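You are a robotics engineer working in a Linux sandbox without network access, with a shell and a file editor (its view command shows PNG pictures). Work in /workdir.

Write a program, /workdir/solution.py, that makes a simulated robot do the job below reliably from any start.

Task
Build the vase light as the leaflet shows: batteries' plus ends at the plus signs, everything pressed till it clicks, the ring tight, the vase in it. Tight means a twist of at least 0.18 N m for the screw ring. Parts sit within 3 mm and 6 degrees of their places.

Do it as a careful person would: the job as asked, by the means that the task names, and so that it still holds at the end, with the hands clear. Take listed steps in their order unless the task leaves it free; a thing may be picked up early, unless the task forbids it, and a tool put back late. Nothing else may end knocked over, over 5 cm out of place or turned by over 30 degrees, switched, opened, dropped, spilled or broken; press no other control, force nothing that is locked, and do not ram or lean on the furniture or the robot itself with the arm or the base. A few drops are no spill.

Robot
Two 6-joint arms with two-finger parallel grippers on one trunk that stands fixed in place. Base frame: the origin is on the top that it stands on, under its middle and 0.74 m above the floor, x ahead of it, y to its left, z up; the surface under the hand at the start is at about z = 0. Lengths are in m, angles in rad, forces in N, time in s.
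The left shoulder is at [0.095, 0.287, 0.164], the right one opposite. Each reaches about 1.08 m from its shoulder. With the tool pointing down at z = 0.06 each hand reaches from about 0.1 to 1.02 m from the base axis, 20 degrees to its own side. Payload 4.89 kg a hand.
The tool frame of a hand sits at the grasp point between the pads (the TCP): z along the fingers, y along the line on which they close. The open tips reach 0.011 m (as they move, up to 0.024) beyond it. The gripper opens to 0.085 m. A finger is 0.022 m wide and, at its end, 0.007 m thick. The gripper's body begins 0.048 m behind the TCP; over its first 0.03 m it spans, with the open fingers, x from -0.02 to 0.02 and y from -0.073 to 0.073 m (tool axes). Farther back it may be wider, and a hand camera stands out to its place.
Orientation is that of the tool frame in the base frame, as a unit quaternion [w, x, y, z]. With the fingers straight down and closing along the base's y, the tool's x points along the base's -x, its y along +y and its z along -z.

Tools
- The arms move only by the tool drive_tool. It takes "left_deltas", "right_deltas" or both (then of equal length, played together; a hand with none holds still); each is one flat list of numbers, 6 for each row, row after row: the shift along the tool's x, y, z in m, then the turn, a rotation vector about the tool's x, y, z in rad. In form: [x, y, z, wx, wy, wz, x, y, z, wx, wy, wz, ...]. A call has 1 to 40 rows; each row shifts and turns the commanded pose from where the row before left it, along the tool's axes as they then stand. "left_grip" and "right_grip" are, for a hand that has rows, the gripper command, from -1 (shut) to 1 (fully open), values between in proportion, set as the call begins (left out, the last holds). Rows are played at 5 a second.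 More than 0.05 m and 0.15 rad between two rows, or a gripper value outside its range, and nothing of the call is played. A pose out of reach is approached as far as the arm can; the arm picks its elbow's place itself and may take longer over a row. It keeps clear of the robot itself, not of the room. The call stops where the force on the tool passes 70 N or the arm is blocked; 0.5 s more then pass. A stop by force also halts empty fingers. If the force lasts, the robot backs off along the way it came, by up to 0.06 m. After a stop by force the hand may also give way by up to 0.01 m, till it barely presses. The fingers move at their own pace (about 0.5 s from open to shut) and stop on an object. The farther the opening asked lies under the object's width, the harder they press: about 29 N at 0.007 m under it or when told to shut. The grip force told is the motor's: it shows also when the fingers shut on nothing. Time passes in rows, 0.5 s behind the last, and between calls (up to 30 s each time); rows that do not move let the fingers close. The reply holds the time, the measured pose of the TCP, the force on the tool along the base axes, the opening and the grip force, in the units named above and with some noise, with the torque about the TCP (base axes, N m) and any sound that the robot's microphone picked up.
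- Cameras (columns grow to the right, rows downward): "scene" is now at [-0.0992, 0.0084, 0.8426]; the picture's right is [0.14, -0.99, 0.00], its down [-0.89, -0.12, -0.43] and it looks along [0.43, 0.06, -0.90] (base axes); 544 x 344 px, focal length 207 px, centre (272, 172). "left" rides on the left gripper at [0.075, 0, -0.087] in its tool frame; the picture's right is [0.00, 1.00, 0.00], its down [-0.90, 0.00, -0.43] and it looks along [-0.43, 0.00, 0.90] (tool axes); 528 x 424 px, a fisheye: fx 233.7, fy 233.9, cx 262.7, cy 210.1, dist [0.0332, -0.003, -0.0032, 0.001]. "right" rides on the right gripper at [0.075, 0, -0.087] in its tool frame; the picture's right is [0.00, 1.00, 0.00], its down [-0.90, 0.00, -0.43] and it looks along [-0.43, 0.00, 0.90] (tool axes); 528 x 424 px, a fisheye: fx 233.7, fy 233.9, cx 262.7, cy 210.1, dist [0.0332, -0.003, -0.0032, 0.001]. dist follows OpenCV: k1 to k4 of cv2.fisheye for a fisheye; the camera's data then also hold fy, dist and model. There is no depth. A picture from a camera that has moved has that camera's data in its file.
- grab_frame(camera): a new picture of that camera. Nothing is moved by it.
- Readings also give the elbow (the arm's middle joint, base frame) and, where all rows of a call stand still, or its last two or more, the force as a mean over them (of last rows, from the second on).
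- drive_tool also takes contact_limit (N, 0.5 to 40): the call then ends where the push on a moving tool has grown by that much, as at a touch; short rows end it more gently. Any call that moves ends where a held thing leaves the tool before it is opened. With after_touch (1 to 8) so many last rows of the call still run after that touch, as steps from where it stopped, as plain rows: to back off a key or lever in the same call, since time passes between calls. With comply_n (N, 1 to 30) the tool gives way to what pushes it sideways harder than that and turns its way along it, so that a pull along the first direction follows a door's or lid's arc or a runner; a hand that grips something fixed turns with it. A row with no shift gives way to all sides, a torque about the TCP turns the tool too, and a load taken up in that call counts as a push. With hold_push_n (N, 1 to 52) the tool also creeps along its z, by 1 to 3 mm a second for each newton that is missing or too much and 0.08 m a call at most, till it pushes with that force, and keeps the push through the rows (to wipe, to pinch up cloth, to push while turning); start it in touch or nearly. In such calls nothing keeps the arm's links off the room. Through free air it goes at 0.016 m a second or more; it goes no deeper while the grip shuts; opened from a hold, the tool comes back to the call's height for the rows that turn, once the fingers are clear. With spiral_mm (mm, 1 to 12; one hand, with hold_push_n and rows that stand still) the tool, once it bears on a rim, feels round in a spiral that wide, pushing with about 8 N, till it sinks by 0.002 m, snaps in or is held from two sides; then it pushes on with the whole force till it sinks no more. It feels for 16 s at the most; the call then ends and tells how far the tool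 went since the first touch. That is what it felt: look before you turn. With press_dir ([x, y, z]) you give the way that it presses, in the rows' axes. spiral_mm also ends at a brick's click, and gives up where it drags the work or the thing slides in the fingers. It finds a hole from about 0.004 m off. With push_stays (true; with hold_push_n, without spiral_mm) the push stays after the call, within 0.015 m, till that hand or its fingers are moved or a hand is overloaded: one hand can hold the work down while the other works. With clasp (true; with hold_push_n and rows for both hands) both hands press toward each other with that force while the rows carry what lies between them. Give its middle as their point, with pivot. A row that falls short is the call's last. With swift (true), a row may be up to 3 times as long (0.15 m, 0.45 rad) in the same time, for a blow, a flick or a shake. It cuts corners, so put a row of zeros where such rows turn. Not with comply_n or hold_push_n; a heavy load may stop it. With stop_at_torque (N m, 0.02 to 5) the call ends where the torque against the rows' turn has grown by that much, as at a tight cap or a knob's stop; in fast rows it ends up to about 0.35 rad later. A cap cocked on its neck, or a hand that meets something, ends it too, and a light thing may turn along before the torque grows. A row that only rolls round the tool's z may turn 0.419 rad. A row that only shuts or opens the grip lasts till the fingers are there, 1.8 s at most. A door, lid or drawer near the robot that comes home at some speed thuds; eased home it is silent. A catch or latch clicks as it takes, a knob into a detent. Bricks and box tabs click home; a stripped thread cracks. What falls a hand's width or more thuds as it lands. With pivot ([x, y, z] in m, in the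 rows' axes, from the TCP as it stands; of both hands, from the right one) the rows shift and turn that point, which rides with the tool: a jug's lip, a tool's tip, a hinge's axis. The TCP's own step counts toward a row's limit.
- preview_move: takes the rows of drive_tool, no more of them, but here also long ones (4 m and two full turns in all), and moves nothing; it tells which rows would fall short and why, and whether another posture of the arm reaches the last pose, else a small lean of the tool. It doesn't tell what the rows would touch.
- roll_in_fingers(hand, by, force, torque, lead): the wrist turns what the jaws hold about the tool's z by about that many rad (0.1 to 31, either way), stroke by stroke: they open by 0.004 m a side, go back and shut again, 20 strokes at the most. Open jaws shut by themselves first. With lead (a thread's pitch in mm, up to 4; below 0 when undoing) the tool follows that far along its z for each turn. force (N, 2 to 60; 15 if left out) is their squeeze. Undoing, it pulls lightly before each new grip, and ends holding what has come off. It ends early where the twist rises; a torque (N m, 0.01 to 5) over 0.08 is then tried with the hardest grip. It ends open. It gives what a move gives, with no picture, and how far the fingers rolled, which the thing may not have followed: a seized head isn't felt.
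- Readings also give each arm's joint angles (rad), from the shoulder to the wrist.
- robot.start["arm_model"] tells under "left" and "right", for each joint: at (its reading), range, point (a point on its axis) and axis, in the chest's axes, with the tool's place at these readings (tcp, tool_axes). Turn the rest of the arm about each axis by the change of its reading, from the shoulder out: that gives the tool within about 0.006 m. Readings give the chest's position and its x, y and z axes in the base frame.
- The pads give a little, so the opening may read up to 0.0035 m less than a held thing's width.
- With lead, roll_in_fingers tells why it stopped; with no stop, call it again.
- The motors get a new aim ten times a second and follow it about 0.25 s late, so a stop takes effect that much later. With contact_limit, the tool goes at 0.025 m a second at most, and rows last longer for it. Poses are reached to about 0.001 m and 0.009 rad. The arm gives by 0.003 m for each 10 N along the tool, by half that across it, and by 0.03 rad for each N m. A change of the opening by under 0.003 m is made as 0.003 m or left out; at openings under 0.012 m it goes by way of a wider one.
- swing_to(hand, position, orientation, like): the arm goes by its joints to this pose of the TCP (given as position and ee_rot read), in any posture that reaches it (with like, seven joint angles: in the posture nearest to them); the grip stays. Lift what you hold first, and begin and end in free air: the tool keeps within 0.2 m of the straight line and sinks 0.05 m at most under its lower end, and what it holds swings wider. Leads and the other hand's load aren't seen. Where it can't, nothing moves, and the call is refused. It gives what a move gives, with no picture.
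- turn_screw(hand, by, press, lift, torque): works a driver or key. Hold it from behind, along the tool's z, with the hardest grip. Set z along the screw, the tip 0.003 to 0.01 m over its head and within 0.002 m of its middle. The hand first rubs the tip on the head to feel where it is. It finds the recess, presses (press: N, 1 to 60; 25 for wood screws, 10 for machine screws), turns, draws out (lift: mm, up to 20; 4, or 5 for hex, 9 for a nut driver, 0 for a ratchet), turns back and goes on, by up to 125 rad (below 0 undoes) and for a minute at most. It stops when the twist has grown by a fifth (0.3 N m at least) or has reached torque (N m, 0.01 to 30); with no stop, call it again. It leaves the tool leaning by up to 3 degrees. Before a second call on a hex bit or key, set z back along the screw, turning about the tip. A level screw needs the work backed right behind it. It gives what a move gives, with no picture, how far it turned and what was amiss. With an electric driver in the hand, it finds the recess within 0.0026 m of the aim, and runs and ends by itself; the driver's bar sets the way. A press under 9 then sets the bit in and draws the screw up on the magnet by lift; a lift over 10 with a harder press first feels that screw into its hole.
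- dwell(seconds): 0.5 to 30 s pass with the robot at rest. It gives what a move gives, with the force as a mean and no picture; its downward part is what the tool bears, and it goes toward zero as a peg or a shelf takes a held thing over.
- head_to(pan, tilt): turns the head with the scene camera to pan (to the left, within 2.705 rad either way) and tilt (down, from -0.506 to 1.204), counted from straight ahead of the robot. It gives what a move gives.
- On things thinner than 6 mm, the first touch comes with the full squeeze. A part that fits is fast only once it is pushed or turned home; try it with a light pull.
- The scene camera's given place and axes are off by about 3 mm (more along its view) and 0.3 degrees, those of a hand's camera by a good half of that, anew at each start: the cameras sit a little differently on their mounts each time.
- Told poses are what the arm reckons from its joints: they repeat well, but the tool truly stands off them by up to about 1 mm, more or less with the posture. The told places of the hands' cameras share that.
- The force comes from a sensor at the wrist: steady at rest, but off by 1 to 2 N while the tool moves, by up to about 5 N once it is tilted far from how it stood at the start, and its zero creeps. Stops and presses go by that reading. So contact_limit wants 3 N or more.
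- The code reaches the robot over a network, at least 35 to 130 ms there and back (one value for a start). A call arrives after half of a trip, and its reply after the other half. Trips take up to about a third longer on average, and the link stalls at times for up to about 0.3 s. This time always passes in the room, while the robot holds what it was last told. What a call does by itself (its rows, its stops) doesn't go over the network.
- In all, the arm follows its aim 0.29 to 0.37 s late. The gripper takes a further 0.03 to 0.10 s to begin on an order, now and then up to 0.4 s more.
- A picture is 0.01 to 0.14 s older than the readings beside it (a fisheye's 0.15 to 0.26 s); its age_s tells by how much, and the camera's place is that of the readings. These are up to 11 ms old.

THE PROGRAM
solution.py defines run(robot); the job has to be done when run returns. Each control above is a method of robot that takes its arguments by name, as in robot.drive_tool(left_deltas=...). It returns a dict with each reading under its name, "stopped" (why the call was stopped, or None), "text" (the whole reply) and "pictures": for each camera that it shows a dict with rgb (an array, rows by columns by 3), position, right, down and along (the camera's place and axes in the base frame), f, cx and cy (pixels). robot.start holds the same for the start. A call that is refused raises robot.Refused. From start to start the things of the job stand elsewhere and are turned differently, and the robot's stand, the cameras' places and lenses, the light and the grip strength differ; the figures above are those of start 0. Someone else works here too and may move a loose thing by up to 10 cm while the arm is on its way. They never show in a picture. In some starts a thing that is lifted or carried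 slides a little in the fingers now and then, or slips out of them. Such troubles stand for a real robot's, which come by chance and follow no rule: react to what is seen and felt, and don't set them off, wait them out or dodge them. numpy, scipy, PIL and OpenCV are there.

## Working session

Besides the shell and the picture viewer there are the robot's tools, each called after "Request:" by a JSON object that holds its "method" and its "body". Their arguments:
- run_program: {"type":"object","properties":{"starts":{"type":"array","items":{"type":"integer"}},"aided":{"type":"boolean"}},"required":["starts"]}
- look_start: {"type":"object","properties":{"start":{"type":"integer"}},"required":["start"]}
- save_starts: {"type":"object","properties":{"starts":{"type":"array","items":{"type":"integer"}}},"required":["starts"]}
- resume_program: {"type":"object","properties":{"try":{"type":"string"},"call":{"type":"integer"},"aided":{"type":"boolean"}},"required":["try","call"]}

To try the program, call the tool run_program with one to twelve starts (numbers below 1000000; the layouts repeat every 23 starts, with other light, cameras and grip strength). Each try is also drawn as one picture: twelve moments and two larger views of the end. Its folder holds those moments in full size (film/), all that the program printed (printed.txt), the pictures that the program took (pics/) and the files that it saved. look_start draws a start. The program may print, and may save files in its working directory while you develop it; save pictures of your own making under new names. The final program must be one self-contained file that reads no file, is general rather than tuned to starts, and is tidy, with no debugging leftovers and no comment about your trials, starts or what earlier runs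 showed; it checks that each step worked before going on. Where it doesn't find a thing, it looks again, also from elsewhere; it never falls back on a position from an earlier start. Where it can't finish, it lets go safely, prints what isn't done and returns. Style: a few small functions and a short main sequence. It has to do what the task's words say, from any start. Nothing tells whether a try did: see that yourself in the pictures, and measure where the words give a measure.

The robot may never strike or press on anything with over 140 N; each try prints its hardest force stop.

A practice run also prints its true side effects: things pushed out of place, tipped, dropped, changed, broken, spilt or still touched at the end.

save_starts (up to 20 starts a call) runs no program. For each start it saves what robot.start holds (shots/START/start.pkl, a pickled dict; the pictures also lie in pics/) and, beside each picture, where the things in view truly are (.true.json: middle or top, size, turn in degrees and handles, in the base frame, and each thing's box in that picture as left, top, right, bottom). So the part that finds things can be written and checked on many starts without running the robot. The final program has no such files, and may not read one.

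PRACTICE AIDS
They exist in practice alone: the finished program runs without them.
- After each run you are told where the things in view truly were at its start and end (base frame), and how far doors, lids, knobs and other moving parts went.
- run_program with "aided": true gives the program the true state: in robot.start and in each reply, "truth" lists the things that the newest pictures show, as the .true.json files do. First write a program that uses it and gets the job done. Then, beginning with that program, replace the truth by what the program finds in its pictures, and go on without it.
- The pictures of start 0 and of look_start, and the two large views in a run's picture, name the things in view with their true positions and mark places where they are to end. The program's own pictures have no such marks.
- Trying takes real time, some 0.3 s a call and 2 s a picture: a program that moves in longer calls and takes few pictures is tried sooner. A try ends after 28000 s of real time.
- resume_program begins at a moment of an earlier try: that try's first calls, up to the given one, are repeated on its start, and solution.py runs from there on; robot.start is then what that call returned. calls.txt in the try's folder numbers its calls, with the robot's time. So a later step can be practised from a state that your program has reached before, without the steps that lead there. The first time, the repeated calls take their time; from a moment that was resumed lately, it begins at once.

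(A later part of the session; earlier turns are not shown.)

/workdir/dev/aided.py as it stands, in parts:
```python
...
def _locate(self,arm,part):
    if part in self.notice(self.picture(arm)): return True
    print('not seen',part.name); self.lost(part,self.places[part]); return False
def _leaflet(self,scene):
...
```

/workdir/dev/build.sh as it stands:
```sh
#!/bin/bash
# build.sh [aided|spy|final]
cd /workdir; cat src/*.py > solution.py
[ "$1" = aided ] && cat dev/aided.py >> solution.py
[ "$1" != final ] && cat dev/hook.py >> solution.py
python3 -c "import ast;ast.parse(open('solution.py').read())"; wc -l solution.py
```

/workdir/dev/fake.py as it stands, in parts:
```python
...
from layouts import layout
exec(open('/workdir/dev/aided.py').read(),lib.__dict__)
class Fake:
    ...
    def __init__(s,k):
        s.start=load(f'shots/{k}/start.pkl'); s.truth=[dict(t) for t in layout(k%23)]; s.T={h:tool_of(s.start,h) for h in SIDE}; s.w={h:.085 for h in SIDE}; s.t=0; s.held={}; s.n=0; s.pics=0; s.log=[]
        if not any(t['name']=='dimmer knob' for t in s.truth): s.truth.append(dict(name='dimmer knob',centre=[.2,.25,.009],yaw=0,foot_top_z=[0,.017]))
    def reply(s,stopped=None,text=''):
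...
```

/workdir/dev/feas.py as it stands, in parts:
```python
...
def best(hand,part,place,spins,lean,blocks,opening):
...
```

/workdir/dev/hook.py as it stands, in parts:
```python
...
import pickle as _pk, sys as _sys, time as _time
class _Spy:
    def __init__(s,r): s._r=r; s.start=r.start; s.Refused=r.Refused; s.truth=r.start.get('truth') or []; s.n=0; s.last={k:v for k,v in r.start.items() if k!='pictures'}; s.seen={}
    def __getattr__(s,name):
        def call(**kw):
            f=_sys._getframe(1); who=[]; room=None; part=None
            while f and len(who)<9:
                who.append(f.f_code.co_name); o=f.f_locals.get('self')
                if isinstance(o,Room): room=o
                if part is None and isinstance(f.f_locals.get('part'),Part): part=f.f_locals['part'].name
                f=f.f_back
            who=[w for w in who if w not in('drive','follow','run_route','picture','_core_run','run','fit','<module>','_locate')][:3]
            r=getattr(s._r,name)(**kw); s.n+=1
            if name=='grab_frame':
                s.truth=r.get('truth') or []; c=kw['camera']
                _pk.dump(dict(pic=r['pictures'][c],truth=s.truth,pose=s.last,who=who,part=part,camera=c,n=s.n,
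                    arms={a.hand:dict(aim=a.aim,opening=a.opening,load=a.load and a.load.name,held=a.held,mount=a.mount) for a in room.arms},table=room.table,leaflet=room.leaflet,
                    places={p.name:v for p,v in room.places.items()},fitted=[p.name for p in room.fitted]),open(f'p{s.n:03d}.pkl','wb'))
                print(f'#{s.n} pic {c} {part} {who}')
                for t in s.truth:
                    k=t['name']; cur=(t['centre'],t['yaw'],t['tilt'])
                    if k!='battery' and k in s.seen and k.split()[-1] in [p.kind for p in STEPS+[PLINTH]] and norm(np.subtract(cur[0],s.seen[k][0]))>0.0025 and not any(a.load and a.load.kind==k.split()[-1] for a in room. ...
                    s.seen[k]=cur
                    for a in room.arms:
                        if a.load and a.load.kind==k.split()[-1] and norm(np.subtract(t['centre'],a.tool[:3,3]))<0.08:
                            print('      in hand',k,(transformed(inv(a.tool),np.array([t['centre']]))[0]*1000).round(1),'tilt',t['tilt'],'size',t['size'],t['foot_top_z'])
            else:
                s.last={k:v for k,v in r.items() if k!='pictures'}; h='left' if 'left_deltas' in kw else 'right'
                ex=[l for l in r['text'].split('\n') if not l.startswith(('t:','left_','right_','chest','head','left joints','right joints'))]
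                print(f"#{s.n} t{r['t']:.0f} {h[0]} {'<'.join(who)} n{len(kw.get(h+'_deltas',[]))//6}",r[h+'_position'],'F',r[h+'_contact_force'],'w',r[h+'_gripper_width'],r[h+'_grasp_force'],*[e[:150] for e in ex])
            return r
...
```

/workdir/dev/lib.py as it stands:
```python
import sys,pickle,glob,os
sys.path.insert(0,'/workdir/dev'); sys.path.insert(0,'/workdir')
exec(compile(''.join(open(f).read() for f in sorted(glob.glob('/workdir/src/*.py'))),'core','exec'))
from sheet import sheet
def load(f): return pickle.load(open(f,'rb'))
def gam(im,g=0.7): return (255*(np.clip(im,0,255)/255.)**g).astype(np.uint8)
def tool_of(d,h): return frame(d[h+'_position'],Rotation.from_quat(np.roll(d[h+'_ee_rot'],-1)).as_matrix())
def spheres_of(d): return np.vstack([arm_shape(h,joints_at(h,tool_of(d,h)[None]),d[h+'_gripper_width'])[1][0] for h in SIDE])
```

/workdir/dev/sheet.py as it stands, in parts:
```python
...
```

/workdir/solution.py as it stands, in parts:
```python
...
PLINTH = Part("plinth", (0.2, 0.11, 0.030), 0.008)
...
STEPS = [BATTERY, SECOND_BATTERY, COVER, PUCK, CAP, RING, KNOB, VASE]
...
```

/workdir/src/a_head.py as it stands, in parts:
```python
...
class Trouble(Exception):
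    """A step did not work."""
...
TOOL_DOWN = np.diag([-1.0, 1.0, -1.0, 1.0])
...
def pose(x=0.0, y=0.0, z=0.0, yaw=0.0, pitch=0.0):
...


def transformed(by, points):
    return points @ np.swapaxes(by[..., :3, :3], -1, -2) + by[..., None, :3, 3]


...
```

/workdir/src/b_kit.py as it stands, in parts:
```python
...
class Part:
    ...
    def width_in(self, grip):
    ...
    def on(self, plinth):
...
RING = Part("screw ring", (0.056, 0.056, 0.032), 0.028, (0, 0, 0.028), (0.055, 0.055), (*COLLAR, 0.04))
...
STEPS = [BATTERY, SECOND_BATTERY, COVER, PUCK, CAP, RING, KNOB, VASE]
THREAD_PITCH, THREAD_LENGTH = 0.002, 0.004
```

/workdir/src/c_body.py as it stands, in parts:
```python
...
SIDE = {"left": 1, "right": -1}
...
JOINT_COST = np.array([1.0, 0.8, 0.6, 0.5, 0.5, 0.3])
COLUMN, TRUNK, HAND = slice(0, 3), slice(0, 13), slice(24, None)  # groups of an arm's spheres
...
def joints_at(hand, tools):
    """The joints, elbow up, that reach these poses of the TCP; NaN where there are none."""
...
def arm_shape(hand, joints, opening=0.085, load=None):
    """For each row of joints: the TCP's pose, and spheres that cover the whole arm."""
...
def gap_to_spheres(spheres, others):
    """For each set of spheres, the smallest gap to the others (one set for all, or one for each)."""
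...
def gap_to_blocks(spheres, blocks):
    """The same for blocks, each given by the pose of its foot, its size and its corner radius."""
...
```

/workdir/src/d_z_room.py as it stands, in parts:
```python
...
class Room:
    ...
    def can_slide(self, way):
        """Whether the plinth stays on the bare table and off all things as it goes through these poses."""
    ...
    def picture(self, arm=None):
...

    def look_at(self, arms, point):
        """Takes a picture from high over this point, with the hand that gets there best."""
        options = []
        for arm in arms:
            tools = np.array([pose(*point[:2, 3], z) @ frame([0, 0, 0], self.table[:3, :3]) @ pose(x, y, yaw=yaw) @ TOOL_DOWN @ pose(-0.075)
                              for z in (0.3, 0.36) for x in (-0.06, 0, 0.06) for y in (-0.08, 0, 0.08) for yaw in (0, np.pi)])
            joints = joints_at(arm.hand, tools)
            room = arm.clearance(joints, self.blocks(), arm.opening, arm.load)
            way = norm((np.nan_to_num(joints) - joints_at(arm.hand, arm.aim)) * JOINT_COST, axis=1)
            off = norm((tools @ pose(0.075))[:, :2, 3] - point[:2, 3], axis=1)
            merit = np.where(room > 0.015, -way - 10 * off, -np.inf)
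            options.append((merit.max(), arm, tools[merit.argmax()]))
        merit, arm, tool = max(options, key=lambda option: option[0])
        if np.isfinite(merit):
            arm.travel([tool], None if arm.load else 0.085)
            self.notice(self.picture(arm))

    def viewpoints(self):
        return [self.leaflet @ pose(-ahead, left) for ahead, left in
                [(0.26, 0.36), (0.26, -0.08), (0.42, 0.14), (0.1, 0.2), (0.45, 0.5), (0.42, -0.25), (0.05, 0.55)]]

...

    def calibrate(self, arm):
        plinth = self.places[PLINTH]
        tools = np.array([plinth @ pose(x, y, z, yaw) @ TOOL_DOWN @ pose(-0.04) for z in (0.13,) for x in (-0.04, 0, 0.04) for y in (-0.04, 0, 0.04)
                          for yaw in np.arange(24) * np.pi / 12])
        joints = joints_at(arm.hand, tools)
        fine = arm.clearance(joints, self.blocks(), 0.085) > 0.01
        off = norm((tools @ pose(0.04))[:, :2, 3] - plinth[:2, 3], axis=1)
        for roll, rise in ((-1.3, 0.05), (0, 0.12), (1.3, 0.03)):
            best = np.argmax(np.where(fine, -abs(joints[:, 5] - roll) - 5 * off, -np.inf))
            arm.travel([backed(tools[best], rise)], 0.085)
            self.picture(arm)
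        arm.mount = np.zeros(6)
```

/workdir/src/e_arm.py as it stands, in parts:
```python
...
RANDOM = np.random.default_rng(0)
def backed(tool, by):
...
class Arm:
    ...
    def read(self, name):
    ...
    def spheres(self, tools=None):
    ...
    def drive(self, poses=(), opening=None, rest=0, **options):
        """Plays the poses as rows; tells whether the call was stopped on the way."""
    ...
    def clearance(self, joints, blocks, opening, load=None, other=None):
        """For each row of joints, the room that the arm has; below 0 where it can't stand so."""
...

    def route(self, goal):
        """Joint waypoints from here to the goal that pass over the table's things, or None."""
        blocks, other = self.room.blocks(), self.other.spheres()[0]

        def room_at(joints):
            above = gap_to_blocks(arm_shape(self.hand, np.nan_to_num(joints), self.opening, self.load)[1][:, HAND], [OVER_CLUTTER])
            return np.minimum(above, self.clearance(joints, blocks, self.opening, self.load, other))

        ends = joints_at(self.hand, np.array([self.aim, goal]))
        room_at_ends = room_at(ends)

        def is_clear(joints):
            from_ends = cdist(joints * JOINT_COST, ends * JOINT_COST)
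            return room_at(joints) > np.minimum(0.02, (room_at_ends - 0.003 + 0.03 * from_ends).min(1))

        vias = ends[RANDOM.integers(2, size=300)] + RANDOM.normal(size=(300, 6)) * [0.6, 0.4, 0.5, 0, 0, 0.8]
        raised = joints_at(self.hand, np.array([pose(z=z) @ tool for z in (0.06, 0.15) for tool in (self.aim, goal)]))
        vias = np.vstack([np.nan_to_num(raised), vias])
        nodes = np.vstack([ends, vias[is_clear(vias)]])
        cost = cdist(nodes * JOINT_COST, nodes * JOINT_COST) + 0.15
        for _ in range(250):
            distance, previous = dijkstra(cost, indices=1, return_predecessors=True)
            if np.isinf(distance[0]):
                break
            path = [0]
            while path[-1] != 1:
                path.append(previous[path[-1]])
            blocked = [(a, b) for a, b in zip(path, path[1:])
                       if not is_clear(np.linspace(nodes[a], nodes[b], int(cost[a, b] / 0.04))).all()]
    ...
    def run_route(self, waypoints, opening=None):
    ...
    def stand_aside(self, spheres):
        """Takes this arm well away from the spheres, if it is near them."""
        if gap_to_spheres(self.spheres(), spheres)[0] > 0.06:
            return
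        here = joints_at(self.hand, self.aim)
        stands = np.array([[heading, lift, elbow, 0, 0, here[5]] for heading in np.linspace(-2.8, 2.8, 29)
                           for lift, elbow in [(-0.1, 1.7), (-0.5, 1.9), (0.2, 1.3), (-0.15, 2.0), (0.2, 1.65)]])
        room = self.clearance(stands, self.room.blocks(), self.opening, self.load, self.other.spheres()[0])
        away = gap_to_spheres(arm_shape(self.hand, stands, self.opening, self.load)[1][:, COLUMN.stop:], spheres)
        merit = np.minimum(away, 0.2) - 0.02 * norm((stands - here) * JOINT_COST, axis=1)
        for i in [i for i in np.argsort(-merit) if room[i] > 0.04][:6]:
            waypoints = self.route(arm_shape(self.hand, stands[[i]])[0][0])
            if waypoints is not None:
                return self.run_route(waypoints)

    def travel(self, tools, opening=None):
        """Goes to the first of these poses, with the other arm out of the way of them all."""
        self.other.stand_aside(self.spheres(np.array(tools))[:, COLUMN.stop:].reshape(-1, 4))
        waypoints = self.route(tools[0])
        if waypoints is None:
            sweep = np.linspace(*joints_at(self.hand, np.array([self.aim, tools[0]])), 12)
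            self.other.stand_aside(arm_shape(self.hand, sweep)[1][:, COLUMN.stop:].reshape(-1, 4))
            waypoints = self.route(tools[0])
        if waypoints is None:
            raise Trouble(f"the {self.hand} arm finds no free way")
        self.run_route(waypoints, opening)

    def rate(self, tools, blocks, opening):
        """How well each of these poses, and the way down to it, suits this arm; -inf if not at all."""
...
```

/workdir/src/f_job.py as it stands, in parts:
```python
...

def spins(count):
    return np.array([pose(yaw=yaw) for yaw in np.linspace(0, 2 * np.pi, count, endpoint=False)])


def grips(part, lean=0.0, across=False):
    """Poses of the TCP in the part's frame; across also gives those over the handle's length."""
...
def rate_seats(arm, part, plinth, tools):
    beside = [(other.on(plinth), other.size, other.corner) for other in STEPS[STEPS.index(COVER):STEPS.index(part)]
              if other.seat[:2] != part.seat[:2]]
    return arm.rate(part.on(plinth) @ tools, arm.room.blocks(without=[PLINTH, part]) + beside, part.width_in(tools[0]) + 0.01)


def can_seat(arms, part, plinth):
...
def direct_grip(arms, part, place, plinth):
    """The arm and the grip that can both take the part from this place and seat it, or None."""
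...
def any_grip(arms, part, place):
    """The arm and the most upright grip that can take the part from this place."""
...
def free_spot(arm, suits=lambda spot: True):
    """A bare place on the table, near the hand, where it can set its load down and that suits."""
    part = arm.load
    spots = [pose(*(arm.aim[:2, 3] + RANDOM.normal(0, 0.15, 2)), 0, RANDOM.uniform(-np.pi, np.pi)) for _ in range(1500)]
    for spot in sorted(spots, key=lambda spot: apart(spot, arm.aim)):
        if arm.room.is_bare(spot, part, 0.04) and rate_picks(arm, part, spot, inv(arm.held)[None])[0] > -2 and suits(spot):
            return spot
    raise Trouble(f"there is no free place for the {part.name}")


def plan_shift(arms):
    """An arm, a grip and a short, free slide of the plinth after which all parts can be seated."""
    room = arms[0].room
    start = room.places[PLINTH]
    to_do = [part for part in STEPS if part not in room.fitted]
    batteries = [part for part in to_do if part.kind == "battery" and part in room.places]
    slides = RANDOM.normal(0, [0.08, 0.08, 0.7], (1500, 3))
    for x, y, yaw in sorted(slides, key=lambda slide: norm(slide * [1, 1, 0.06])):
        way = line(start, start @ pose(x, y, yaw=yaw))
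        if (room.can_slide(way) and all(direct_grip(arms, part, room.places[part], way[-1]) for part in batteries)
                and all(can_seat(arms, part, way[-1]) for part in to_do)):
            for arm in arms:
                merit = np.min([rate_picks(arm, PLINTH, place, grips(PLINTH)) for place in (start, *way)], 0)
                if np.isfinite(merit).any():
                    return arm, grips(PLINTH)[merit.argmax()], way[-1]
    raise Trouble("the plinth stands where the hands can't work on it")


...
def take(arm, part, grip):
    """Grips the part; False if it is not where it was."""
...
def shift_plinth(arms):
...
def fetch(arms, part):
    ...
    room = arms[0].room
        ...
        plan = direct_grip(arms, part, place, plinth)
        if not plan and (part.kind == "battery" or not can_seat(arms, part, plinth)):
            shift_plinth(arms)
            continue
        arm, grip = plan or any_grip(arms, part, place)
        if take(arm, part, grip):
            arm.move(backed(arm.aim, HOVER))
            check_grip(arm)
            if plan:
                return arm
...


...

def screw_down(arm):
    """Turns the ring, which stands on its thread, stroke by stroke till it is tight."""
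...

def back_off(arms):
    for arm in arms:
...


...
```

View /workdir/pics/a.png

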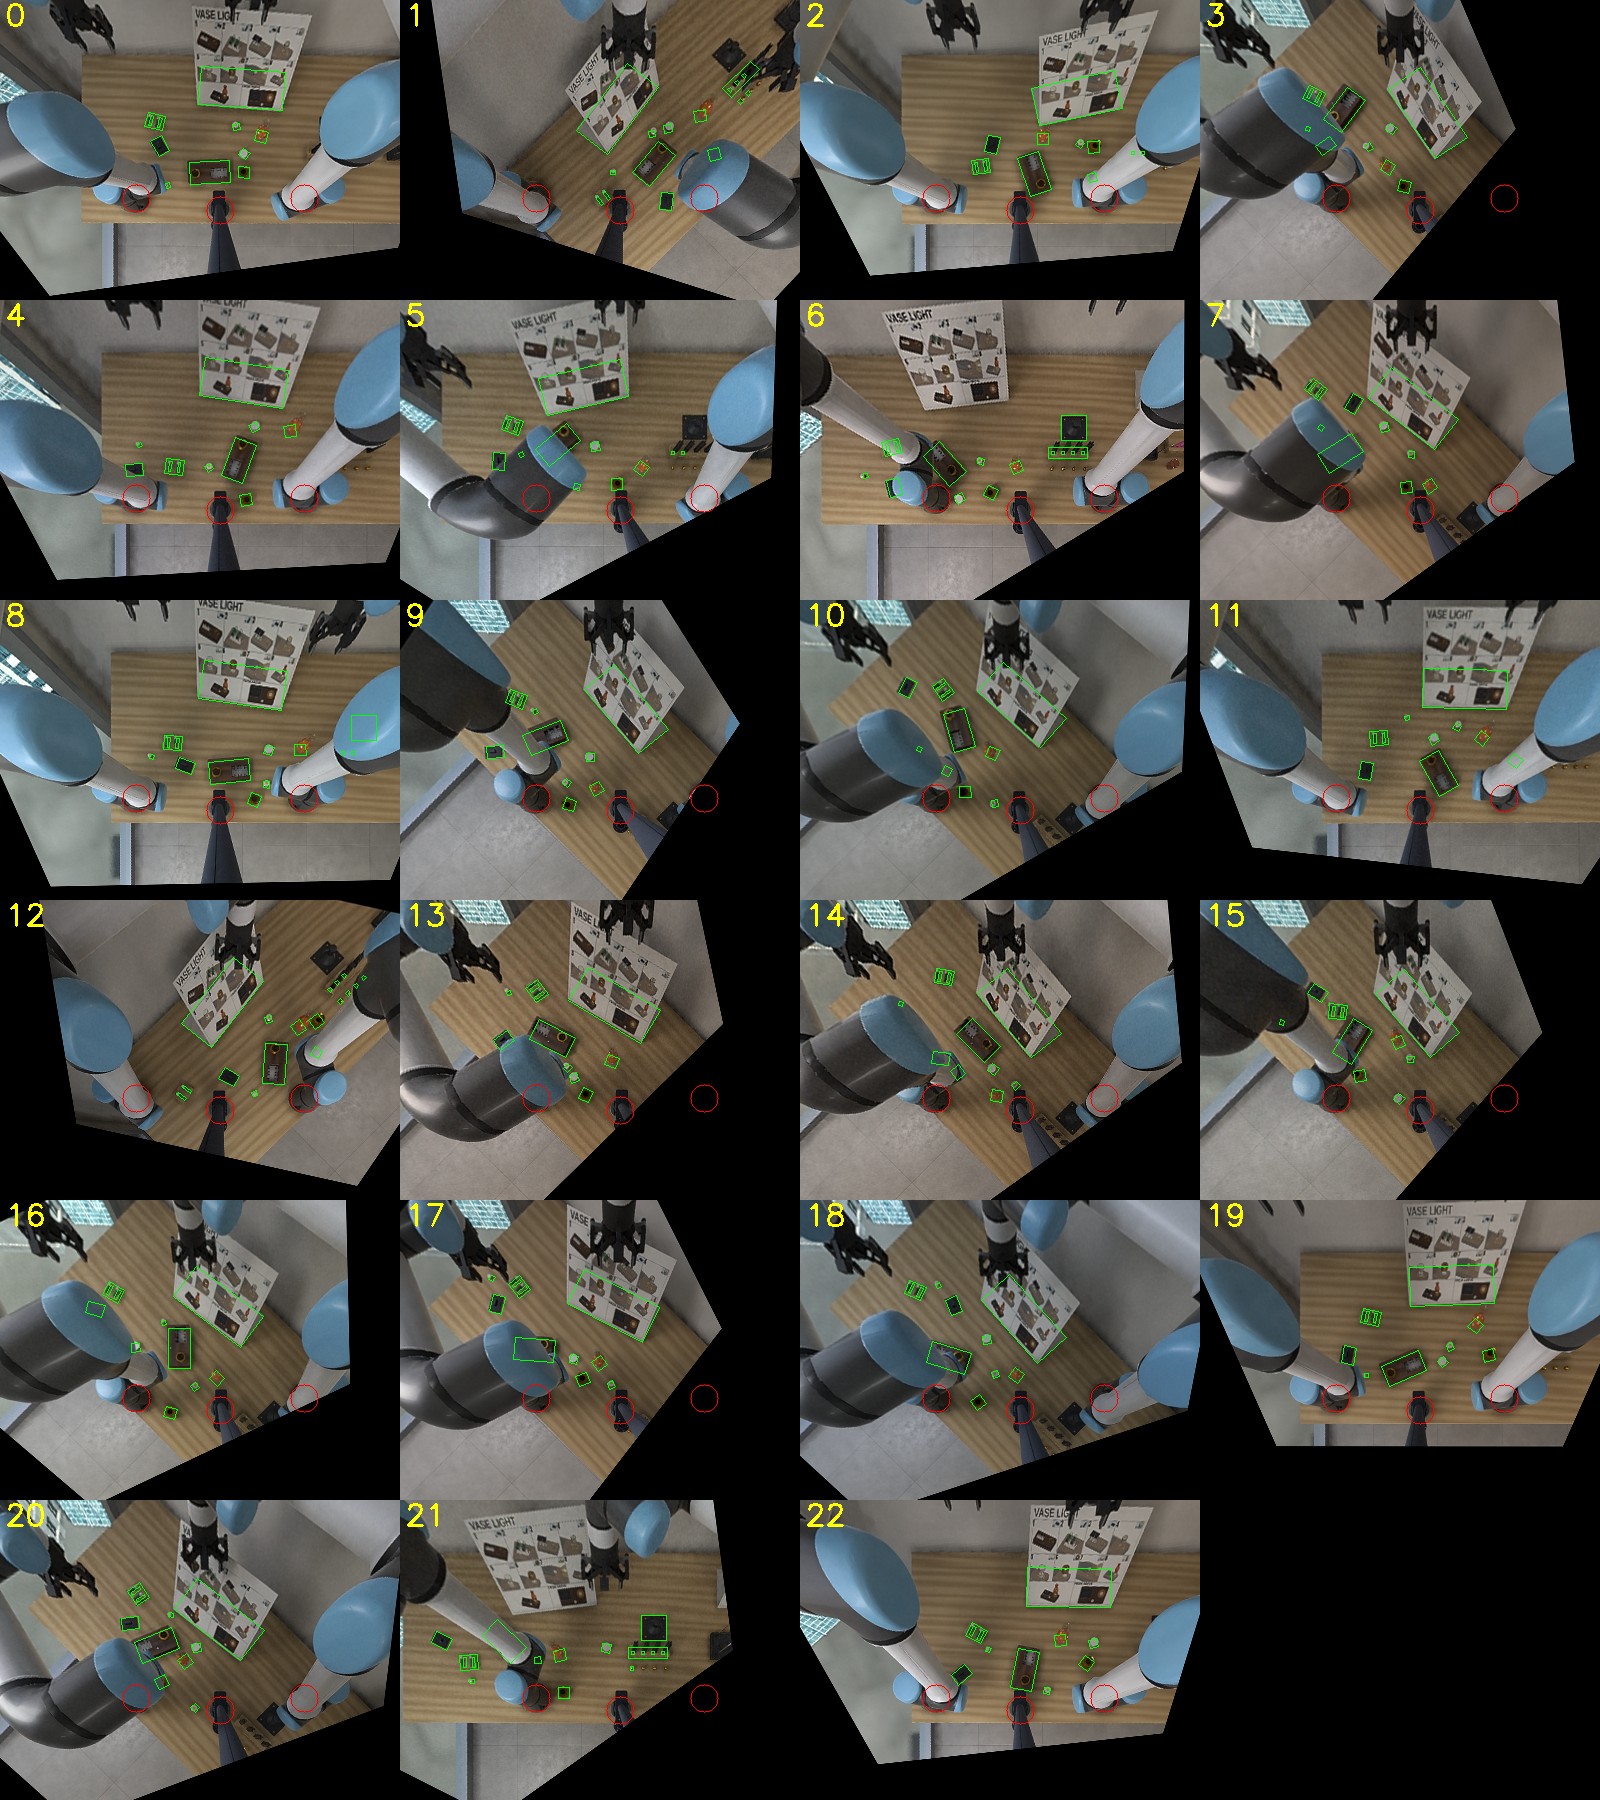

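```bash
cd /workdir; python3 - <<'EOF'
s=open('src/e_arm.py').read()
s=s.replace('''    def route(self, goal):
        """Joint waypoints from here to the goal that pass over the table's things, or None."""
        blocks, other = self.room.blocks(), self.other.spheres()[0]
''','''    def route(self, goal, heed=slice(None)):
        """Joint waypoints to the goal that pass over the table's things and heed so much of the other arm, or None."""
        blocks, other = self.room.blocks(), self.other.spheres()[0, heed]
''')
s=s.replace('''for heading in np.linspace(-2.8, 2.8, 29)''','''for heading in np.linspace(-0.8, 2.8, 19) * SIDE[self.hand]''')
s=s.replace('''        self.other.stand_aside(self.spheres(np.array(tools))[:, COLUMN.stop:].reshape(-1, 4))
        waypoints = self.route(tools[0])
        if waypoints is None:
            sweep = np.linspace(*joints_at(self.hand, np.array([self.aim, tools[0]])), 12)
            self.other.stand_aside(arm_shape(self.hand, sweep)[1][:, COLUMN.stop:].reshape(-1, 4))
            waypoints = self.route(tools[0])
        if waypoints is None:
            raise Trouble(f"the {self.hand} arm finds no free way")
        self.run_route(waypoints, opening)
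''','''        needed = joints_at(self.hand, np.array(tools))
        for _ in range(3):
            self.other.stand_aside(arm_shape(self.hand, needed)[1][:, COLUMN.stop:].reshape(-1, 4))
            waypoints = self.route(tools[0])
            if waypoints is not None:
                return self.run_route(waypoints, opening)
            waypoints = self.route(tools[0], heed=COLUMN)
            if waypoints is not None:
                needed = np.vstack([needed, *np.linspace(waypoints[:-1], waypoints[1:], 8)])
        raise Trouble(f"the {self.hand} arm finds no free way")
''')
open('src/e_arm.py','w').write(s)

s=open('src/d_z_room.py').read()
i=s.index('    def look_at(self'); j=s.index('    def viewpoints')
s=s[:i]+'''    def views_of(self, arm, point, heights):
        """Poses of the TCP from which its camera looks down on the point, their joints, and how well each does."""
        cameras = np.array([pose(point[0, 3] + x, point[1, 3] + y, z) for z in heights
                            for x in np.linspace(-0.1, 0.1, 5) for y in np.linspace(-0.1, 0.1, 5)])
        tools = (cameras[:, None] @ spins(12) @ TOOL_DOWN @ pose(-0.04)).reshape(-1, 4, 4)
        joints = joints_at(arm.hand, tools)
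        off = norm((tools @ pose(0.04))[:, :2, 3] - point[:2, 3], axis=1)
        fine = (arm.clearance(joints, self.blocks(), 0.085, arm.load) > 0.015) & (joints[:, 2] > 0.6)
        return tools, np.nan_to_num(joints), np.where(fine, -10 * off, -np.inf)

    def look_at(self, arms, point):
        """Takes a picture from high over this point, with the hand that gets there best."""
        options = []
        for arm in arms:
            tools, joints, merit = self.views_of(arm, point, (0.3, 0.36))
            merit -= norm((joints - joints_at(arm.hand, arm.aim)) * JOINT_COST, axis=1)
            options.append((merit.max(), arm, tools[merit.argmax()]))
        merit, arm, tool = max(options, key=lambda option: option[0])
        if np.isfinite(merit):
            arm.travel([tool], None if arm.load else 0.085)
            self.notice(self.picture(arm))

'''+s[j:]
i=s.index('    def calibrate(self')
s=s[:i]+'''    def calibrate(self, arm):
        """Measures how the hand's camera sits, from three views of the plinth."""
        pictures = []
        for roll, height in ((-1.5, 0.17), (0, 0.24), (1.5, 0.15)):
            tools, joints, merit = self.views_of(arm, self.places[PLINTH], [height])
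            merit -= abs(joints[:, 5] - roll)
            if np.isfinite(merit).any():
                arm.travel([tools[merit.argmax()]], 0.085)
                pictures.append(self.picture(arm))
        arm.mount = np.zeros(6)


'''
open('src/d_z_room.py','w').write(s)

s=open('src/f_job.py').read()
s=s.replace('''def spins(count):
    return np.array([pose(yaw=yaw) for yaw in np.linspace(0, 2 * np.pi, count, endpoint=False)])


''','')
s=s.replace('''        if (room.can_slide(way) and all(direct_grip(arms, part, room.places[part], way[-1]) for part in batteries)
                and all(can_seat(arms, part, way[-1]) for part in to_do)):
''','''        if room.can_slide(way) and suits(way[-1]) and suits(start @ pose(0.7 * x, 0.7 * y, yaw=0.7 * yaw)):
''')
s=s.replace('''    batteries = [part for part in to_do if part.kind == "battery" and part in room.places]
''','''
    def suits(plinth):
        return all(direct_grip(arms, part, room.places[part], plinth) if part.kind == "battery" and part in room.places
                   else can_seat(arms, part, plinth) for part in STEPS if part not in room.fitted)

''').replace('''    to_do = [part for part in STEPS if part not in room.fitted]
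''','')
s=s.replace('''        if not plan and (part.kind == "battery" or not can_seat(arms, part, plinth)):
            shift_plinth(arms)
            continue
        arm, grip = plan or any_grip(arms, part, place)
        if take(arm, part, grip):
''','''        arm, grip = plan or any_grip(arms, part, place)
        if not plan and (part.kind == "battery" or not can_seat(arms, part, plinth)):
            shift_plinth(arms)
        elif take(arm, part, grip):
''')
open('src/f_job.py','w').write(s)
s=open('src/a_head.py').read()
s=s.replace('''def transformed(''','''def spins(count):
    return np.array([pose(yaw=yaw) for yaw in np.linspace(0, 2 * np.pi, count, endpoint=False)])


def transformed(''')
open('src/a_head.py','w').write(s)
s=open('dev/fake.py').read()
s=s.replace("centre=[.2,.25,.009]","centre=[.45,.35,.009]")
open('dev/fake.py','w').write(s)
EOF
(python3 dev/fake.py 0 1 2 3 4 5 6 7 8 9 10 > /tmp/f1.txt 2>&1 & python3 dev/fake.py 11 12 13 14 15 16 17 18 19 20 21 22 > /tmp/f2.txt 2>&1; wait); cat /tmp/f1.txt /tmp/f2.txt | cut -c1-250
```

```text
0 cpu 3 t 295 calls 136 pics 49 l:bat l:cov l:puc l:cap l:rin r:kno r:vas []
1 cpu 15 t 304 calls 147 pics 51 l:bat l:cov l:puc l:cap l:rin/0.2 l:rin l:kno r:vas []
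2 cpu 3 t 310 calls 148 pics 51 r:bat r:cov r:puc l:cap/0.4 l:cap l:rin l:kno l:vas []
3 cpu 3 t 296 calls 142 pics 48 l:bat l:cov/0.2 l:cov l:puc l:cap l:rin l:kno l:vas []
4 cpu 6 t 322 calls 148 pics 51 r:bat l:cov/0.5 r:cov r:puc r:cap r:rin r:kno r:vas []
5 cpu 5 t 332 calls 165 pics 56 l:pli (0.00,0) (0.02,21) l:bat l:cov/0.2 l:cov r:puc r:cap r:rin r:kno/0.2 l:kno r:vas []
6 cpu 66 t 398 calls 195 pics 60 r:pli (0.00,0) (0.07,26) l:bat l:cov/0.3 l:cov r:puc r:cap/0.4 r:cap r:rin l:kno r:kno r:vas ['dimmer knob: there is no free place for the dimmer knob', "dimmer knob: the dimmer knob can't be brought over its place"]
7 cpu 20 t 326 calls 154 pics 54 l:pli (0.00,-0) (0.06,47) l:bat l:cov l:puc l:cap l:rin l:kno r:kno r:vas []
8 cpu 44 t 297 calls 135 pics 49 r:bat r:cov l:puc l:cap l:rin r:kno r:vas []
9 cpu 12 t 361 calls 162 pics 53 l:bat l:cov r:puc l:puc l:cap r:rin l:rin l:kno l:vas []
10 cpu 4 t 319 calls 149 pics 51 l:bat l:cov l:puc r:cap r:rin r:kno/0.2 r:kno l:vas []
11 cpu 5 t 327 calls 152 pics 51 r:bat r:cov r:puc r:cap l:rin/0.2 l:rin l:kno l:vas []
12 cpu 11 t 345 calls 161 pics 54 l:pli (0.00,-0) (0.06,32) r:bat l:cov l:puc l:cap/0.2 l:cap r:rin l:kno r:vas []
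13 cpu 3 t 280 calls 135 pics 49 l:bat l:cov r:puc r:cap r:rin l:kno l:vas []
14 cpu 3 t 292 calls 137 pics 49 l:bat r:cov r:puc r:cap r:rin l:kno l:vas []
15 cpu 3 t 299 calls 137 pics 49 l:bat l:cov r:puc r:cap r:rin l:kno l:vas []
16 cpu 3 t 298 calls 145 pics 51 l:bat l:cov l:puc l:cap/0.2 l:cap r:rin r:kno r:vas []
17 cpu 32 t 332 calls 156 pics 54 l:bat l:pli (0.00,0) (0.02,-0) l:bat l:cov l:puc l:cap r:rin l:kno r:kno l:vas []
18 cpu 20 t 331 calls 156 pics 54 r:pli (0.00,0) (0.05,9) l:bat l:cov l:puc l:cap r:rin l:kno r:kno r:vas []
19 cpu 4 t 320 calls 140 pics 49 l:bat r:cov r:puc r:cap l:rin r:kno r:vas []
20 cpu 3 t 304 calls 146 pics 52 l:pli (0.00,-0) (0.02,0) l:bat l:cov l:puc l:cap r:rin l:kno l:vas []
21 cpu 37 t 15 calls 6 pics 3 ['first battery: the left arm finds no free way', 'first battery: the left arm finds no free way', 'first battery: the left arm finds no free way', 'first battery: the left arm finds no free way', 'Not done: the first ba
22 cpu 3 t 282 calls 148 pics 49 l:bat r:cov r:puc r:cap l:rin l:kno l:vas []
```

```bash
cd /workdir; cat > /tmp/dbg.py <<'EOF'
import sys; sys.path.insert(0,'/workdir/dev')
import lib
from lib import *
_r=lib.Arm.route; N=[0]
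def route(self,goal,heed=slice(None)):
    w=_r(self,goal,heed)
    if w is None:
        ends=joints_at(self.hand,np.array([self.aim,goal])); o=joints_at(self.other.hand,self.other.aim)
        J=np.linspace(*ends,12); S=arm_shape(self.hand,J,self.opening,self.load)[1]; O=self.other.spheres()[0]
        G=np.array([gap_to_blocks(S[:,3:],[b]) for b in self.room.blocks()]+[gap_to_spheres(S[:,3:],O)-.02,gap_to_spheres(S[:,HAND],S[:,TRUNK])-.037,gap_to_blocks(S[:,HAND],[OVER_CLUTTER])])
        print(self.hand,heed.stop,'from',ends[0].round(2),self.aim[:3,3].round(2),'to',ends[1].round(2),goal[:3,3].round(2),'other',o.round(1),'\n     ',[(int(a),int(b*1000)) for a,b in zip(G.argmin(0)-len(G)*(G.argmin(0)>len(G)-4),G.min(0))],self.room.table[:2,3].round(2),file=sys.stderr)
        N[0]+=1
        if N[0]>2: raise SystemExit
    return w
lib.Arm.route=route
exec(open('/workdir/dev/fake.py').read())
EOF
for k in 21 8 1 9; do python3 /tmp/dbg.py $k; done 2>&1 | cut -c1-330
```

```text
left None from [ 2.8   0.2   1.65  0.    0.   -0.79] [-0.42  0.73  0.23] to [ 0.81 -0.34  2.31  0.    0.   -1.33] [0.38 0.56 0.17] other [ 0.6  0.2  1.3  0.   0.  -1.6] 
      [(-1, 96), (-1, 95), (7, 93), (7, 86), (7, 86), (-1, 83), (9, 74), (9, 50), (9, 30), (9, 18), (9, 17), (9, 26)] [0.78 1.08]
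left 3 from [ 2.8   0.2   1.65  0.    0.   -0.79] [-0.42  0.73  0.23] to [ 0.81 -0.34  2.31  0.    0.   -1.33] [0.38 0.56 0.17] other [ 0.6  0.2  1.3  0.   0.  -1.6] 
      [(-1, 96), (-1, 95), (7, 93), (7, 86), (7, 86), (-1, 83), (9, 74), (9, 50), (9, 30), (9, 18), (9, 17), (9, 26)] [0.78 1.08]
left None from [ 2.8   0.2   1.65  0.    0.   -0.79] [-0.42  0.73  0.23] to [ 0.81 -0.34  2.31  0.    0.   -1.33] [0.38 0.56 0.17] other [ 0.6  0.2  1.3  0.   0.  -1.6] 
      [(-1, 96), (-1, 95), (7, 93), (7, 86), (7, 86), (-1, 83), (9, 74), (9, 50), (9, 30), (9, 18), (9, 17), (9, 26)] [0.78 1.08]
right None from [ 0.48 -0.36  1.83  0.    0.   -0.48] [ 0.3  -0.14  0.36] to [-2.   -0.15  2.    0.    0.   -0.48] [ 0.01 -0.85  0.23] other [ 0.  -0.5  1.9  0.   0.  -0. ] 
      [(14, 103), (14, 90), (14, 85), (13, 84), (13, 83), (13, 90), (9, 67), (9, 38), (9, 18), (9, 13), (9, 26), (9, 51)] [0.78 0.54]
right None from [ 0.48 -0.36  1.83  0.    0.   -0.48] [ 0.3  -0.14  0.36] to [-2.   -0.1   1.7   0.    0.   -0.48] [-0.01 -0.88  0.33] other [ 0.  -0.5  1.9  0.   0.  -0. ] 
      [(14, 103), (14, 90), (14, 85), (13, 84), (13, 83), (13, 90), (9, 67), (9, 38), (9, 18), (9, 13), (9, 26), (9, 51)] [0.78 0.54]
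right None from [ 0.48 -0.36  1.83  0.    0.   -0.48] [ 0.3  -0.14  0.36] to [-2.    0.2   1.65  0.    0.   -0.48] [-0.05 -0.99  0.23] other [ 0.  -0.5  1.9  0.   0.  -0. ] 
      [(14, 103), (14, 90), (14, 85), (13, 84), (13, 83), (13, 90), (9, 67), (9, 38), (9, 18), (9, 13), (9, 26), (9, 51)] [0.78 0.54]
right None from [-0.17 -0.43  1.87  0.    0.   -0.35] [ 0.39 -0.34  0.36] to [-2.6   0.2   1.65  0.    0.   -0.35] [-0.35 -0.82  0.23] other [-1.1  0.4  1.6  0.   0.  -1.5] 
      [(-3, 44), (-3, 16), (-3, -5), (-3, -4), (-3, 6), (-3, 37), (-3, 75), (14, 77), (14, 78), (14, 87), (14, 103), (-1, 96)] [0.15 0.62]
right None from [-0.17 -0.43  1.87  0.    0.   -0.35] [ 0.39 -0.34  0.36] to [-2.6   0.2   1.3   0.    0.   -0.35] [-0.36 -0.83  0.37] other [-1.1  0.4  1.6  0.   0.  -1.5] 
      [(-3, 44), (-3, 16), (-3, -5), (-3, -4), (-3, 6), (-3, 37), (-3, 75), (14, 77), (14, 78), (14, 87), (14, 103), (14, 126)] [0.15 0.62]
right None from [-0.17 -0.43  1.87  0.    0.   -0.35] [ 0.39 -0.34  0.36] to [-2.4   0.2   1.65  0.    0.   -0.35] [-0.26 -0.9   0.23] other [-1.1  0.4  1.6  0.   0.  -1.5] 
      [(-3, 44), (-3, 18), (-3, -3), (-3, -6), (-3, 4), (-3, 27), (-3, 59), (14, 80), (14, 77), (14, 79), (14, 89), (-1, 96)] [0.15 0.62]
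9 cpu 13 t 373 calls 163 pics 53 l:bat l:cov r:puc l:puc l:cap r:rin l:rin l:kno l:vas []
```

```bash
cd /workdir; python3 - <<'EOF'
s=open('src/e_arm.py').read()
s=s.replace('''def route(self, goal, heed=slice(None)):''','''def route(self, goal, margin, heed=slice(None)):''')
s=s.replace("np.minimum(0.02, (room_at_ends","np.minimum(margin, (room_at_ends")
s=s.replace("for _ in range(250):","for _ in range(150):")
s=s.replace("np.minimum(away, 0.2) - 0.02 *","np.minimum(away, 0.14) - 0.02 *")
s=s.replace("stands[[i]])[0][0])","stands[[i]])[0][0], 0.008)")
s=s.replace("for _ in range(3):\n            self.other","for margin in (0.02, 0.01, 0.005, 0.002):\n            self.other")
s=s.replace("self.route(tools[0])","self.route(tools[0], margin)").replace("self.route(tools[0], heed","self.route(tools[0], margin, heed")
open('src/e_arm.py','w').write(s)
s=open('src/f_job.py').read()
s=s.replace("RANDOM.normal(0, 0.15, 2)), 0, RANDOM.uniform(-np.pi, np.pi)) for _ in range(1500)","RANDOM.normal(0, 0.25, 2)), 0, RANDOM.uniform(-np.pi, np.pi)) for _ in range(2000)")
open('src/f_job.py','w').write(s)
EOF
(python3 dev/fake.py 0 1 2 3 4 5 6 7 8 9 10 > /tmp/f1.txt 2>&1 & python3 dev/fake.py 11 12 13 14 15 16 17 18 19 20 21 22 > /tmp/f2.txt 2>&1; wait); cat /tmp/f1.txt /tmp/f2.txt | cut -c1-250; python3 dev/layouts.py | grep -o "vase [0-9./]*" | tr '\n' ' '
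```

```text
Still running in the background as job /tmp/bash_jobs.1000/413782130561 (pid 3224).
```

```bash
cat /tmp/f1.txt /tmp/f2.txt | cut -c1-250; ps aux | grep fake | head
```

```text
0 cpu 3 t 291 calls 136 pics 49 l:bat l:cov l:puc l:cap l:rin r:kno r:vas []
1 cpu 11 t 305 calls 148 pics 51 l:bat l:cov l:puc l:cap l:rin/0.2 l:rin l:kno r:vas []
11 cpu 5 t 323 calls 155 pics 51 r:bat r:cov r:puc r:cap l:rin/0.2 l:rin l:kno l:vas []
12 cpu 9 t 333 calls 159 pics 54 l:pli (0.00,0) (0.06,39) r:bat r:cov r:puc r:cap/0.2 r:cap r:rin l:kno r:vas []
13 cpu 9 t 282 calls 137 pics 49 l:bat l:cov r:puc r:cap r:rin l:kno r:vas []
14 cpu 3 t 287 calls 138 pics 49 l:bat r:cov r:puc r:cap r:rin l:kno l:vas []
15 cpu 3 t 299 calls 138 pics 49 l:bat l:cov r:puc r:cap r:rin l:kno l:vas []
16 cpu 3 t 309 calls 147 pics 51 l:bat l:cov l:puc l:cap/0.2 r:cap r:rin r:kno r:vas []
17 cpu 40 t 325 calls 157 pics 54 l:bat l:pli (0.00,0) (0.01,6) l:bat l:cov l:puc l:cap r:rin l:kno r:kno l:vas []
18 cpu 16 t 336 calls 159 pics 54 r:pli (0.00,0) (0.04,24) l:bat l:cov r:puc r:cap r:rin l:kno r:kno r:vas []
19 cpu 10 t 314 calls 141 pics 49 l:bat r:cov r:puc r:cap l:rin r:kno r:vas []
20 cpu 3 t 305 calls 146 pics 52 l:pli (0.00,0) (0.01,9) l:bat l:cov l:puc l:cap r:rin l:kno l:vas []
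21 cpu 20 t 359 calls 166 pics 53 l:pli (0.00,0) (0.01,5) l:bat l:cov r:puc l:puc l:cap r:rin l:rin l:kno l:vas []
22 cpu 3 t 277 calls 148 pics 49 l:bat r:cov r:puc r:cap l:rin l:kno l:vas []
agent     3356  0.0  0.0   4320  2644 ?        S    13:29   0:00 grep fake
```

```bash
cd /workdir; pkill -f "fake.py 0"; sleep 1; cat > /tmp/dbg3.py <<'EOF'
import sys,faulthandler; sys.path.insert(0,'/workdir/dev'); faulthandler.dump_traceback_later(100,exit=True)
exec(open('/workdir/dev/fake.py').read())
EOF
python3 /tmp/dbg3.py 0 1 2 2>&1 | cut -c1-200 | tail -12;  python3 dev/layouts.py | grep -o "vase [0-9./]*" | tr '\n' ' '
```

```text
0 cpu 3 t 291 calls 136 pics 49 l:bat l:cov l:puc l:cap l:rin r:kno r:vas []
1 cpu 10 t 305 calls 148 pics 51 l:bat l:cov l:puc l:cap l:rin/0.2 l:rin l:kno r:vas []
Timeout (0:01:40)!
Thread 0x00007ff37d0ff780 (most recent call first):
  <invalid frame>
vase 0.70/0.37 vase 0.92/0.41 vase 0.61/0.42 vase 0.30/0.60 vase 0.84/0.34 vase 0.55/0.34 vase 0.43/0.46 vase 0.47/0.37 vase 0.86/0.24 vase 0.31/0.54 vase 0.36/0.60 vase 0.79/0.32 vase 0.89/0.35 vase 0.42/0.49 vase 0.31/0.54 vase 0.42/0.60 vase 0.42/0.45 vase 0.36/0.55 vase 0.42/0.45 vase 0.79/0.39 vase 0.31/0.62 vase 0.24/0.75 vase 0.68/0.36 
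```

```bash
cd /workdir; cat > /tmp/dbg3.py <<'EOF'
import sys,signal,traceback; sys.path.insert(0,'/workdir/dev')
def h(s,f):
    while f:
        print(f.f_code.co_name,getattr(f.f_locals.get('part'),'name',''),getattr(f.f_locals.get('arm'),'hand',''),f.f_locals['arm'].aim[:3,3].round(2) if 'arm' in f.f_locals else '',file=sys.stderr); f=f.f_back
    import os; os._exit(0)
signal.signal(signal.SIGALRM,h); signal.alarm(60)
exec(open('/workdir/dev/fake.py').read())
EOF
python3 /tmp/dbg3.py 0 1 2 2>&1 | cut -c1-200 | tail -16
```

```text
0 cpu 3 t 291 calls 136 pics 49 l:bat l:cov l:puc l:cap l:rin r:kno r:vas []
1 cpu 9 t 305 calls 148 pics 51 l:bat l:cov l:puc l:cap l:rin/0.2 l:rin l:kno r:vas []
_none_or_positive_arg   
__init__   
<lambda>   
_get_format_function   
_array2string   
wrapper   
array2string   
_array_str_implementation   
screw_down  left [ 0.12 -0.1   0.07]
seat screw ring left [ 0.12 -0.1   0.07]
fit screw ring  
run screw ring right [ 0.53 -0.38  0.33]
<module>   
<module>   
```

```bash
cd /workdir; python3 - <<'EOF'
s=open('src/f_job.py').read()
s=s.replace('''    return arm.rate(part.on(plinth) @ tools, arm.room.blocks(without=[PLINTH, part]) + beside, part.width_in(tools[0]) + 0.01)
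''','''    merit = arm.rate(part.on(plinth) @ tools, arm.room.blocks(without=[PLINTH, part]) + beside, part.width_in(tools[0]) + 0.012)
    return np.min([np.roll(merit, k) for k in range(6)], 0) if part == RING else merit  # the ring needs room to be turned
''')
i=s.index('def screw_down'); j=s.index('def back_off')
s=s[:i]+'''def roll_range(arm):
    """How far the hand can roll back and ahead where it stands."""
    angles = np.linspace(-6, 6, 121)
    joints = joints_at(arm.hand, arm.aim) - np.outer(angles, np.eye(6)[5])
    room = arm.clearance(joints, arm.room.blocks(without=[PLINTH]), arm.opening + 0.012, other=arm.other.spheres()[0])
    blocked = angles[room < min(0.001, room[60] - 0.002)]
    return blocked[blocked < 0].max(initial=-6) + 0.1, blocked[blocked > 0].min(initial=6) - 0.1


def run_down(arm):
    """Turns the ring, which stands on its thread, stroke by stroke till it meets its stop; gives the angle."""
    start, turned, angle = arm.aim, 0.0, 0.0
    first, last = roll_range(arm)

    def turn_to(goal, pace, press, **options):
        stroke = np.linspace(angle, goal, int(abs(goal - angle) / pace) + 2)[1:]
        sunk = np.minimum(turned + np.maximum(stroke - angle, 0), THREAD_ANGLE) * THREAD_PITCH / (2 * np.pi)
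        stopped = arm.drive([start @ pose(z=z + press, yaw=a) for a, z in zip(stroke, sunk)], **options)
        return joints_at(arm.hand, start)[5] - joints_at(arm.hand, arm.aim)[5], stopped

    for _ in range(40):
        if angle > last - 0.3:
            arm.drive(opening=RING.handle[0] + 0.012, rest=1)
            angle, _ = turn_to(first, 0.4, 0)
            arm.drive(opening=0.0, rest=1)
            arm.opening = RING.handle[0]
        quick = THREAD_ANGLE - 1.3 - turned
        goal, pace = (min(last, angle + quick), 0.3) if quick > 0.3 else (last, 0.08)
        now, stopped = turn_to(goal, pace, 0.0015, stop_at_torque=0.12)
        turned, angle = turned + now - angle, now
        print("ring", round(turned, 2), round(angle, 2), arm.read("moment"), arm.read("contact_force"))
        if stopped and (last - angle > 0.3 or turned > THREAD_ANGLE + 4):
            return turned
        if turned > THREAD_ANGLE + 6:
            break
    raise Trouble("the ring does not take its thread")


def tighten(arm):
    """Twists the ring in small steps, bearing down on it so that the plinth stays."""
    arm.drive([backed(arm.aim, -0.005)], rest=2)
    for _ in range(7):
        arm.drive([arm.aim @ pose(yaw=0.04)], rest=2)
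        print("tighten", arm.read("moment"), arm.read("contact_force"))
        if arm.read("moment")[2] > 0.32:
            break
    twist = arm.read("moment")[2]
    arm.drive([backed(arm.aim, 0.005)])
    return twist > 0.25


def screw_down(arm):
    for _ in range(2):
        run_down(arm)
        if tighten(arm):
            return
    raise Trouble("the ring does not get tight")


'''+s[j:]
open('src/f_job.py','w').write(s)
s=open('src/b_kit.py').read()
s=s.replace("THREAD_PITCH, THREAD_LENGTH = 0.002, 0.004","THREAD_PITCH, THREAD_ANGLE = 0.002, 4 * np.pi")
open('src/b_kit.py','w').write(s)
s=open('dev/aided.py').read()
s=s.replace('''    if part in self.notice(self.picture(arm)): return True
''','''    seen=self.notice(self.picture(arm))
    if arm.load:
        for t in self.robot.truth:
            if t['name'].split()[-1]==arm.load.kind:
                c=transformed(inv(arm.tool),np.array([t['centre']]))[0]; d=c-transformed(arm.held,np.array([[0,0,arm.load.size[2]/2]]))[0]
                if 0.0015<norm(d*[1,0,1])<0.015 and abs(d[1])<.004: arm.held=pose(d[0]*(abs(d[0])>.0013),0,d[2])@arm.held; print('slid',arm.load.name,(d*1000).round(1))
    if part in seen: return True
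''')
open('dev/aided.py','w').write(s)
s=open('dev/hook.py').read()
s=s.replace("class _Spy:","""_LOG=open('log.txt','w',buffering=1); _print=print
def print(*a):
    _print(*a,file=_LOG); s=' '.join(map(str,a))
    if (': ' in s and not s.startswith(('#',' '))) or s.startswith(('slid','NO CL','cpu','not seen')): _print(s[:120])
class _Spy:""")
s=s.replace("'<module>','_locate')","'<module>','_locate','_run_code','_run_module_as_main')")
open('dev/hook.py','w').write(s)
EOF
(timeout 250 python3 dev/fake.py 0 1 2 3 4 5 6 7 8 9 10 > /tmp/f1.txt 2>&1 & timeout 250 python3 dev/fake.py 11 12 13 14 15 16 17 18 19 20 21 22 > /tmp/f2.txt 2>&1; wait); cat /tmp/f1.txt /tmp/f2.txt | cut -c1-250; dev/build.sh aided
```

```text
0 cpu 3 t 291 calls 136 pics 49 l:bat l:cov l:puc l:cap l:rin r:kno r:vas []
1 cpu 9 t 305 calls 148 pics 51 l:bat l:cov l:puc l:cap l:rin/0.2 l:rin l:kno r:vas []
2 cpu 15 t 460 calls 317 pics 53 r:bat r:cov r:puc l:cap/0.4 l:cap l:rin l:kno l:vas ['screw ring: the ring does not take its thread']
3 cpu 3 t 292 calls 143 pics 48 l:bat l:cov/0.2 l:cov l:puc l:cap l:rin l:kno l:vas []
4 cpu 4 t 312 calls 146 pics 51 r:bat l:cov/0.5 r:cov r:puc r:cap r:rin r:kno r:vas []
5 cpu 5 t 327 calls 165 pics 56 l:pli (0.00,-0) (0.03,6) l:bat l:cov/0.2 l:cov r:puc r:cap r:rin l:kno/0.2 l:kno l:vas []
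6 cpu 32 t 380 calls 184 pics 58 r:pli (0.00,0) (0.08,17) l:bat l:cov/0.4 l:cov r:puc r:cap/0.4 r:cap r:rin l:kno r:kno r:vas []
7 cpu 11 t 279 calls 140 pics 49 l:pli (0.00,0) (0.07,46) l:bat l:cov l:puc l:cap l:rin l:kno l:vas []
8 cpu 8 t 321 calls 139 pics 49 r:bat r:cov l:puc l:cap l:rin r:kno r:vas []
9 cpu 14 t 354 calls 160 pics 53 l:bat l:cov r:puc l:puc l:cap r:rin l:rin l:kno l:vas []
10 cpu 3 t 308 calls 148 pics 51 l:bat l:cov l:puc r:cap r:rin l:kno/0.2 l:kno l:vas []
11 cpu 4 t 322 calls 155 pics 51 r:bat r:cov r:puc r:cap l:rin/0.2 l:rin l:kno l:vas []
12 cpu 8 t 331 calls 159 pics 54 l:pli (0.00,0) (0.06,39) r:bat r:cov r:puc r:cap/0.2 r:cap r:rin l:kno r:vas []
13 cpu 8 t 281 calls 137 pics 49 l:bat l:cov r:puc r:cap r:rin l:kno r:vas []
14 cpu 3 t 286 calls 138 pics 49 l:bat r:cov r:puc r:cap r:rin l:kno l:vas []
15 cpu 3 t 298 calls 138 pics 49 l:bat l:cov r:puc r:cap r:rin l:kno l:vas []
16 cpu 3 t 308 calls 147 pics 51 l:bat l:cov l:puc l:cap/0.2 r:cap r:rin r:kno r:vas []
17 cpu 37 t 324 calls 157 pics 54 l:bat l:pli (0.00,0) (0.01,6) l:bat l:cov l:puc l:cap r:rin l:kno r:kno l:vas []
18 cpu 14 t 335 calls 159 pics 54 r:pli (0.00,0) (0.04,24) l:bat l:cov r:puc r:cap r:rin l:kno r:kno r:vas []
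19 cpu 9 t 313 calls 141 pics 49 l:bat r:cov r:puc r:cap l:rin r:kno r:vas []
20 cpu 3 t 304 calls 146 pics 52 l:pli (0.00,0) (0.01,9) l:bat l:cov l:puc l:cap r:rin l:kno l:vas []
21 cpu 18 t 359 calls 166 pics 53 l:pli (0.00,0) (0.01,5) l:bat l:cov r:puc l:puc l:cap r:rin l:rin l:kno l:vas []
22 cpu 3 t 277 calls 147 pics 49 l:bat r:cov r:puc r:cap l:rin l:kno l:vas []
938 solution.py
```

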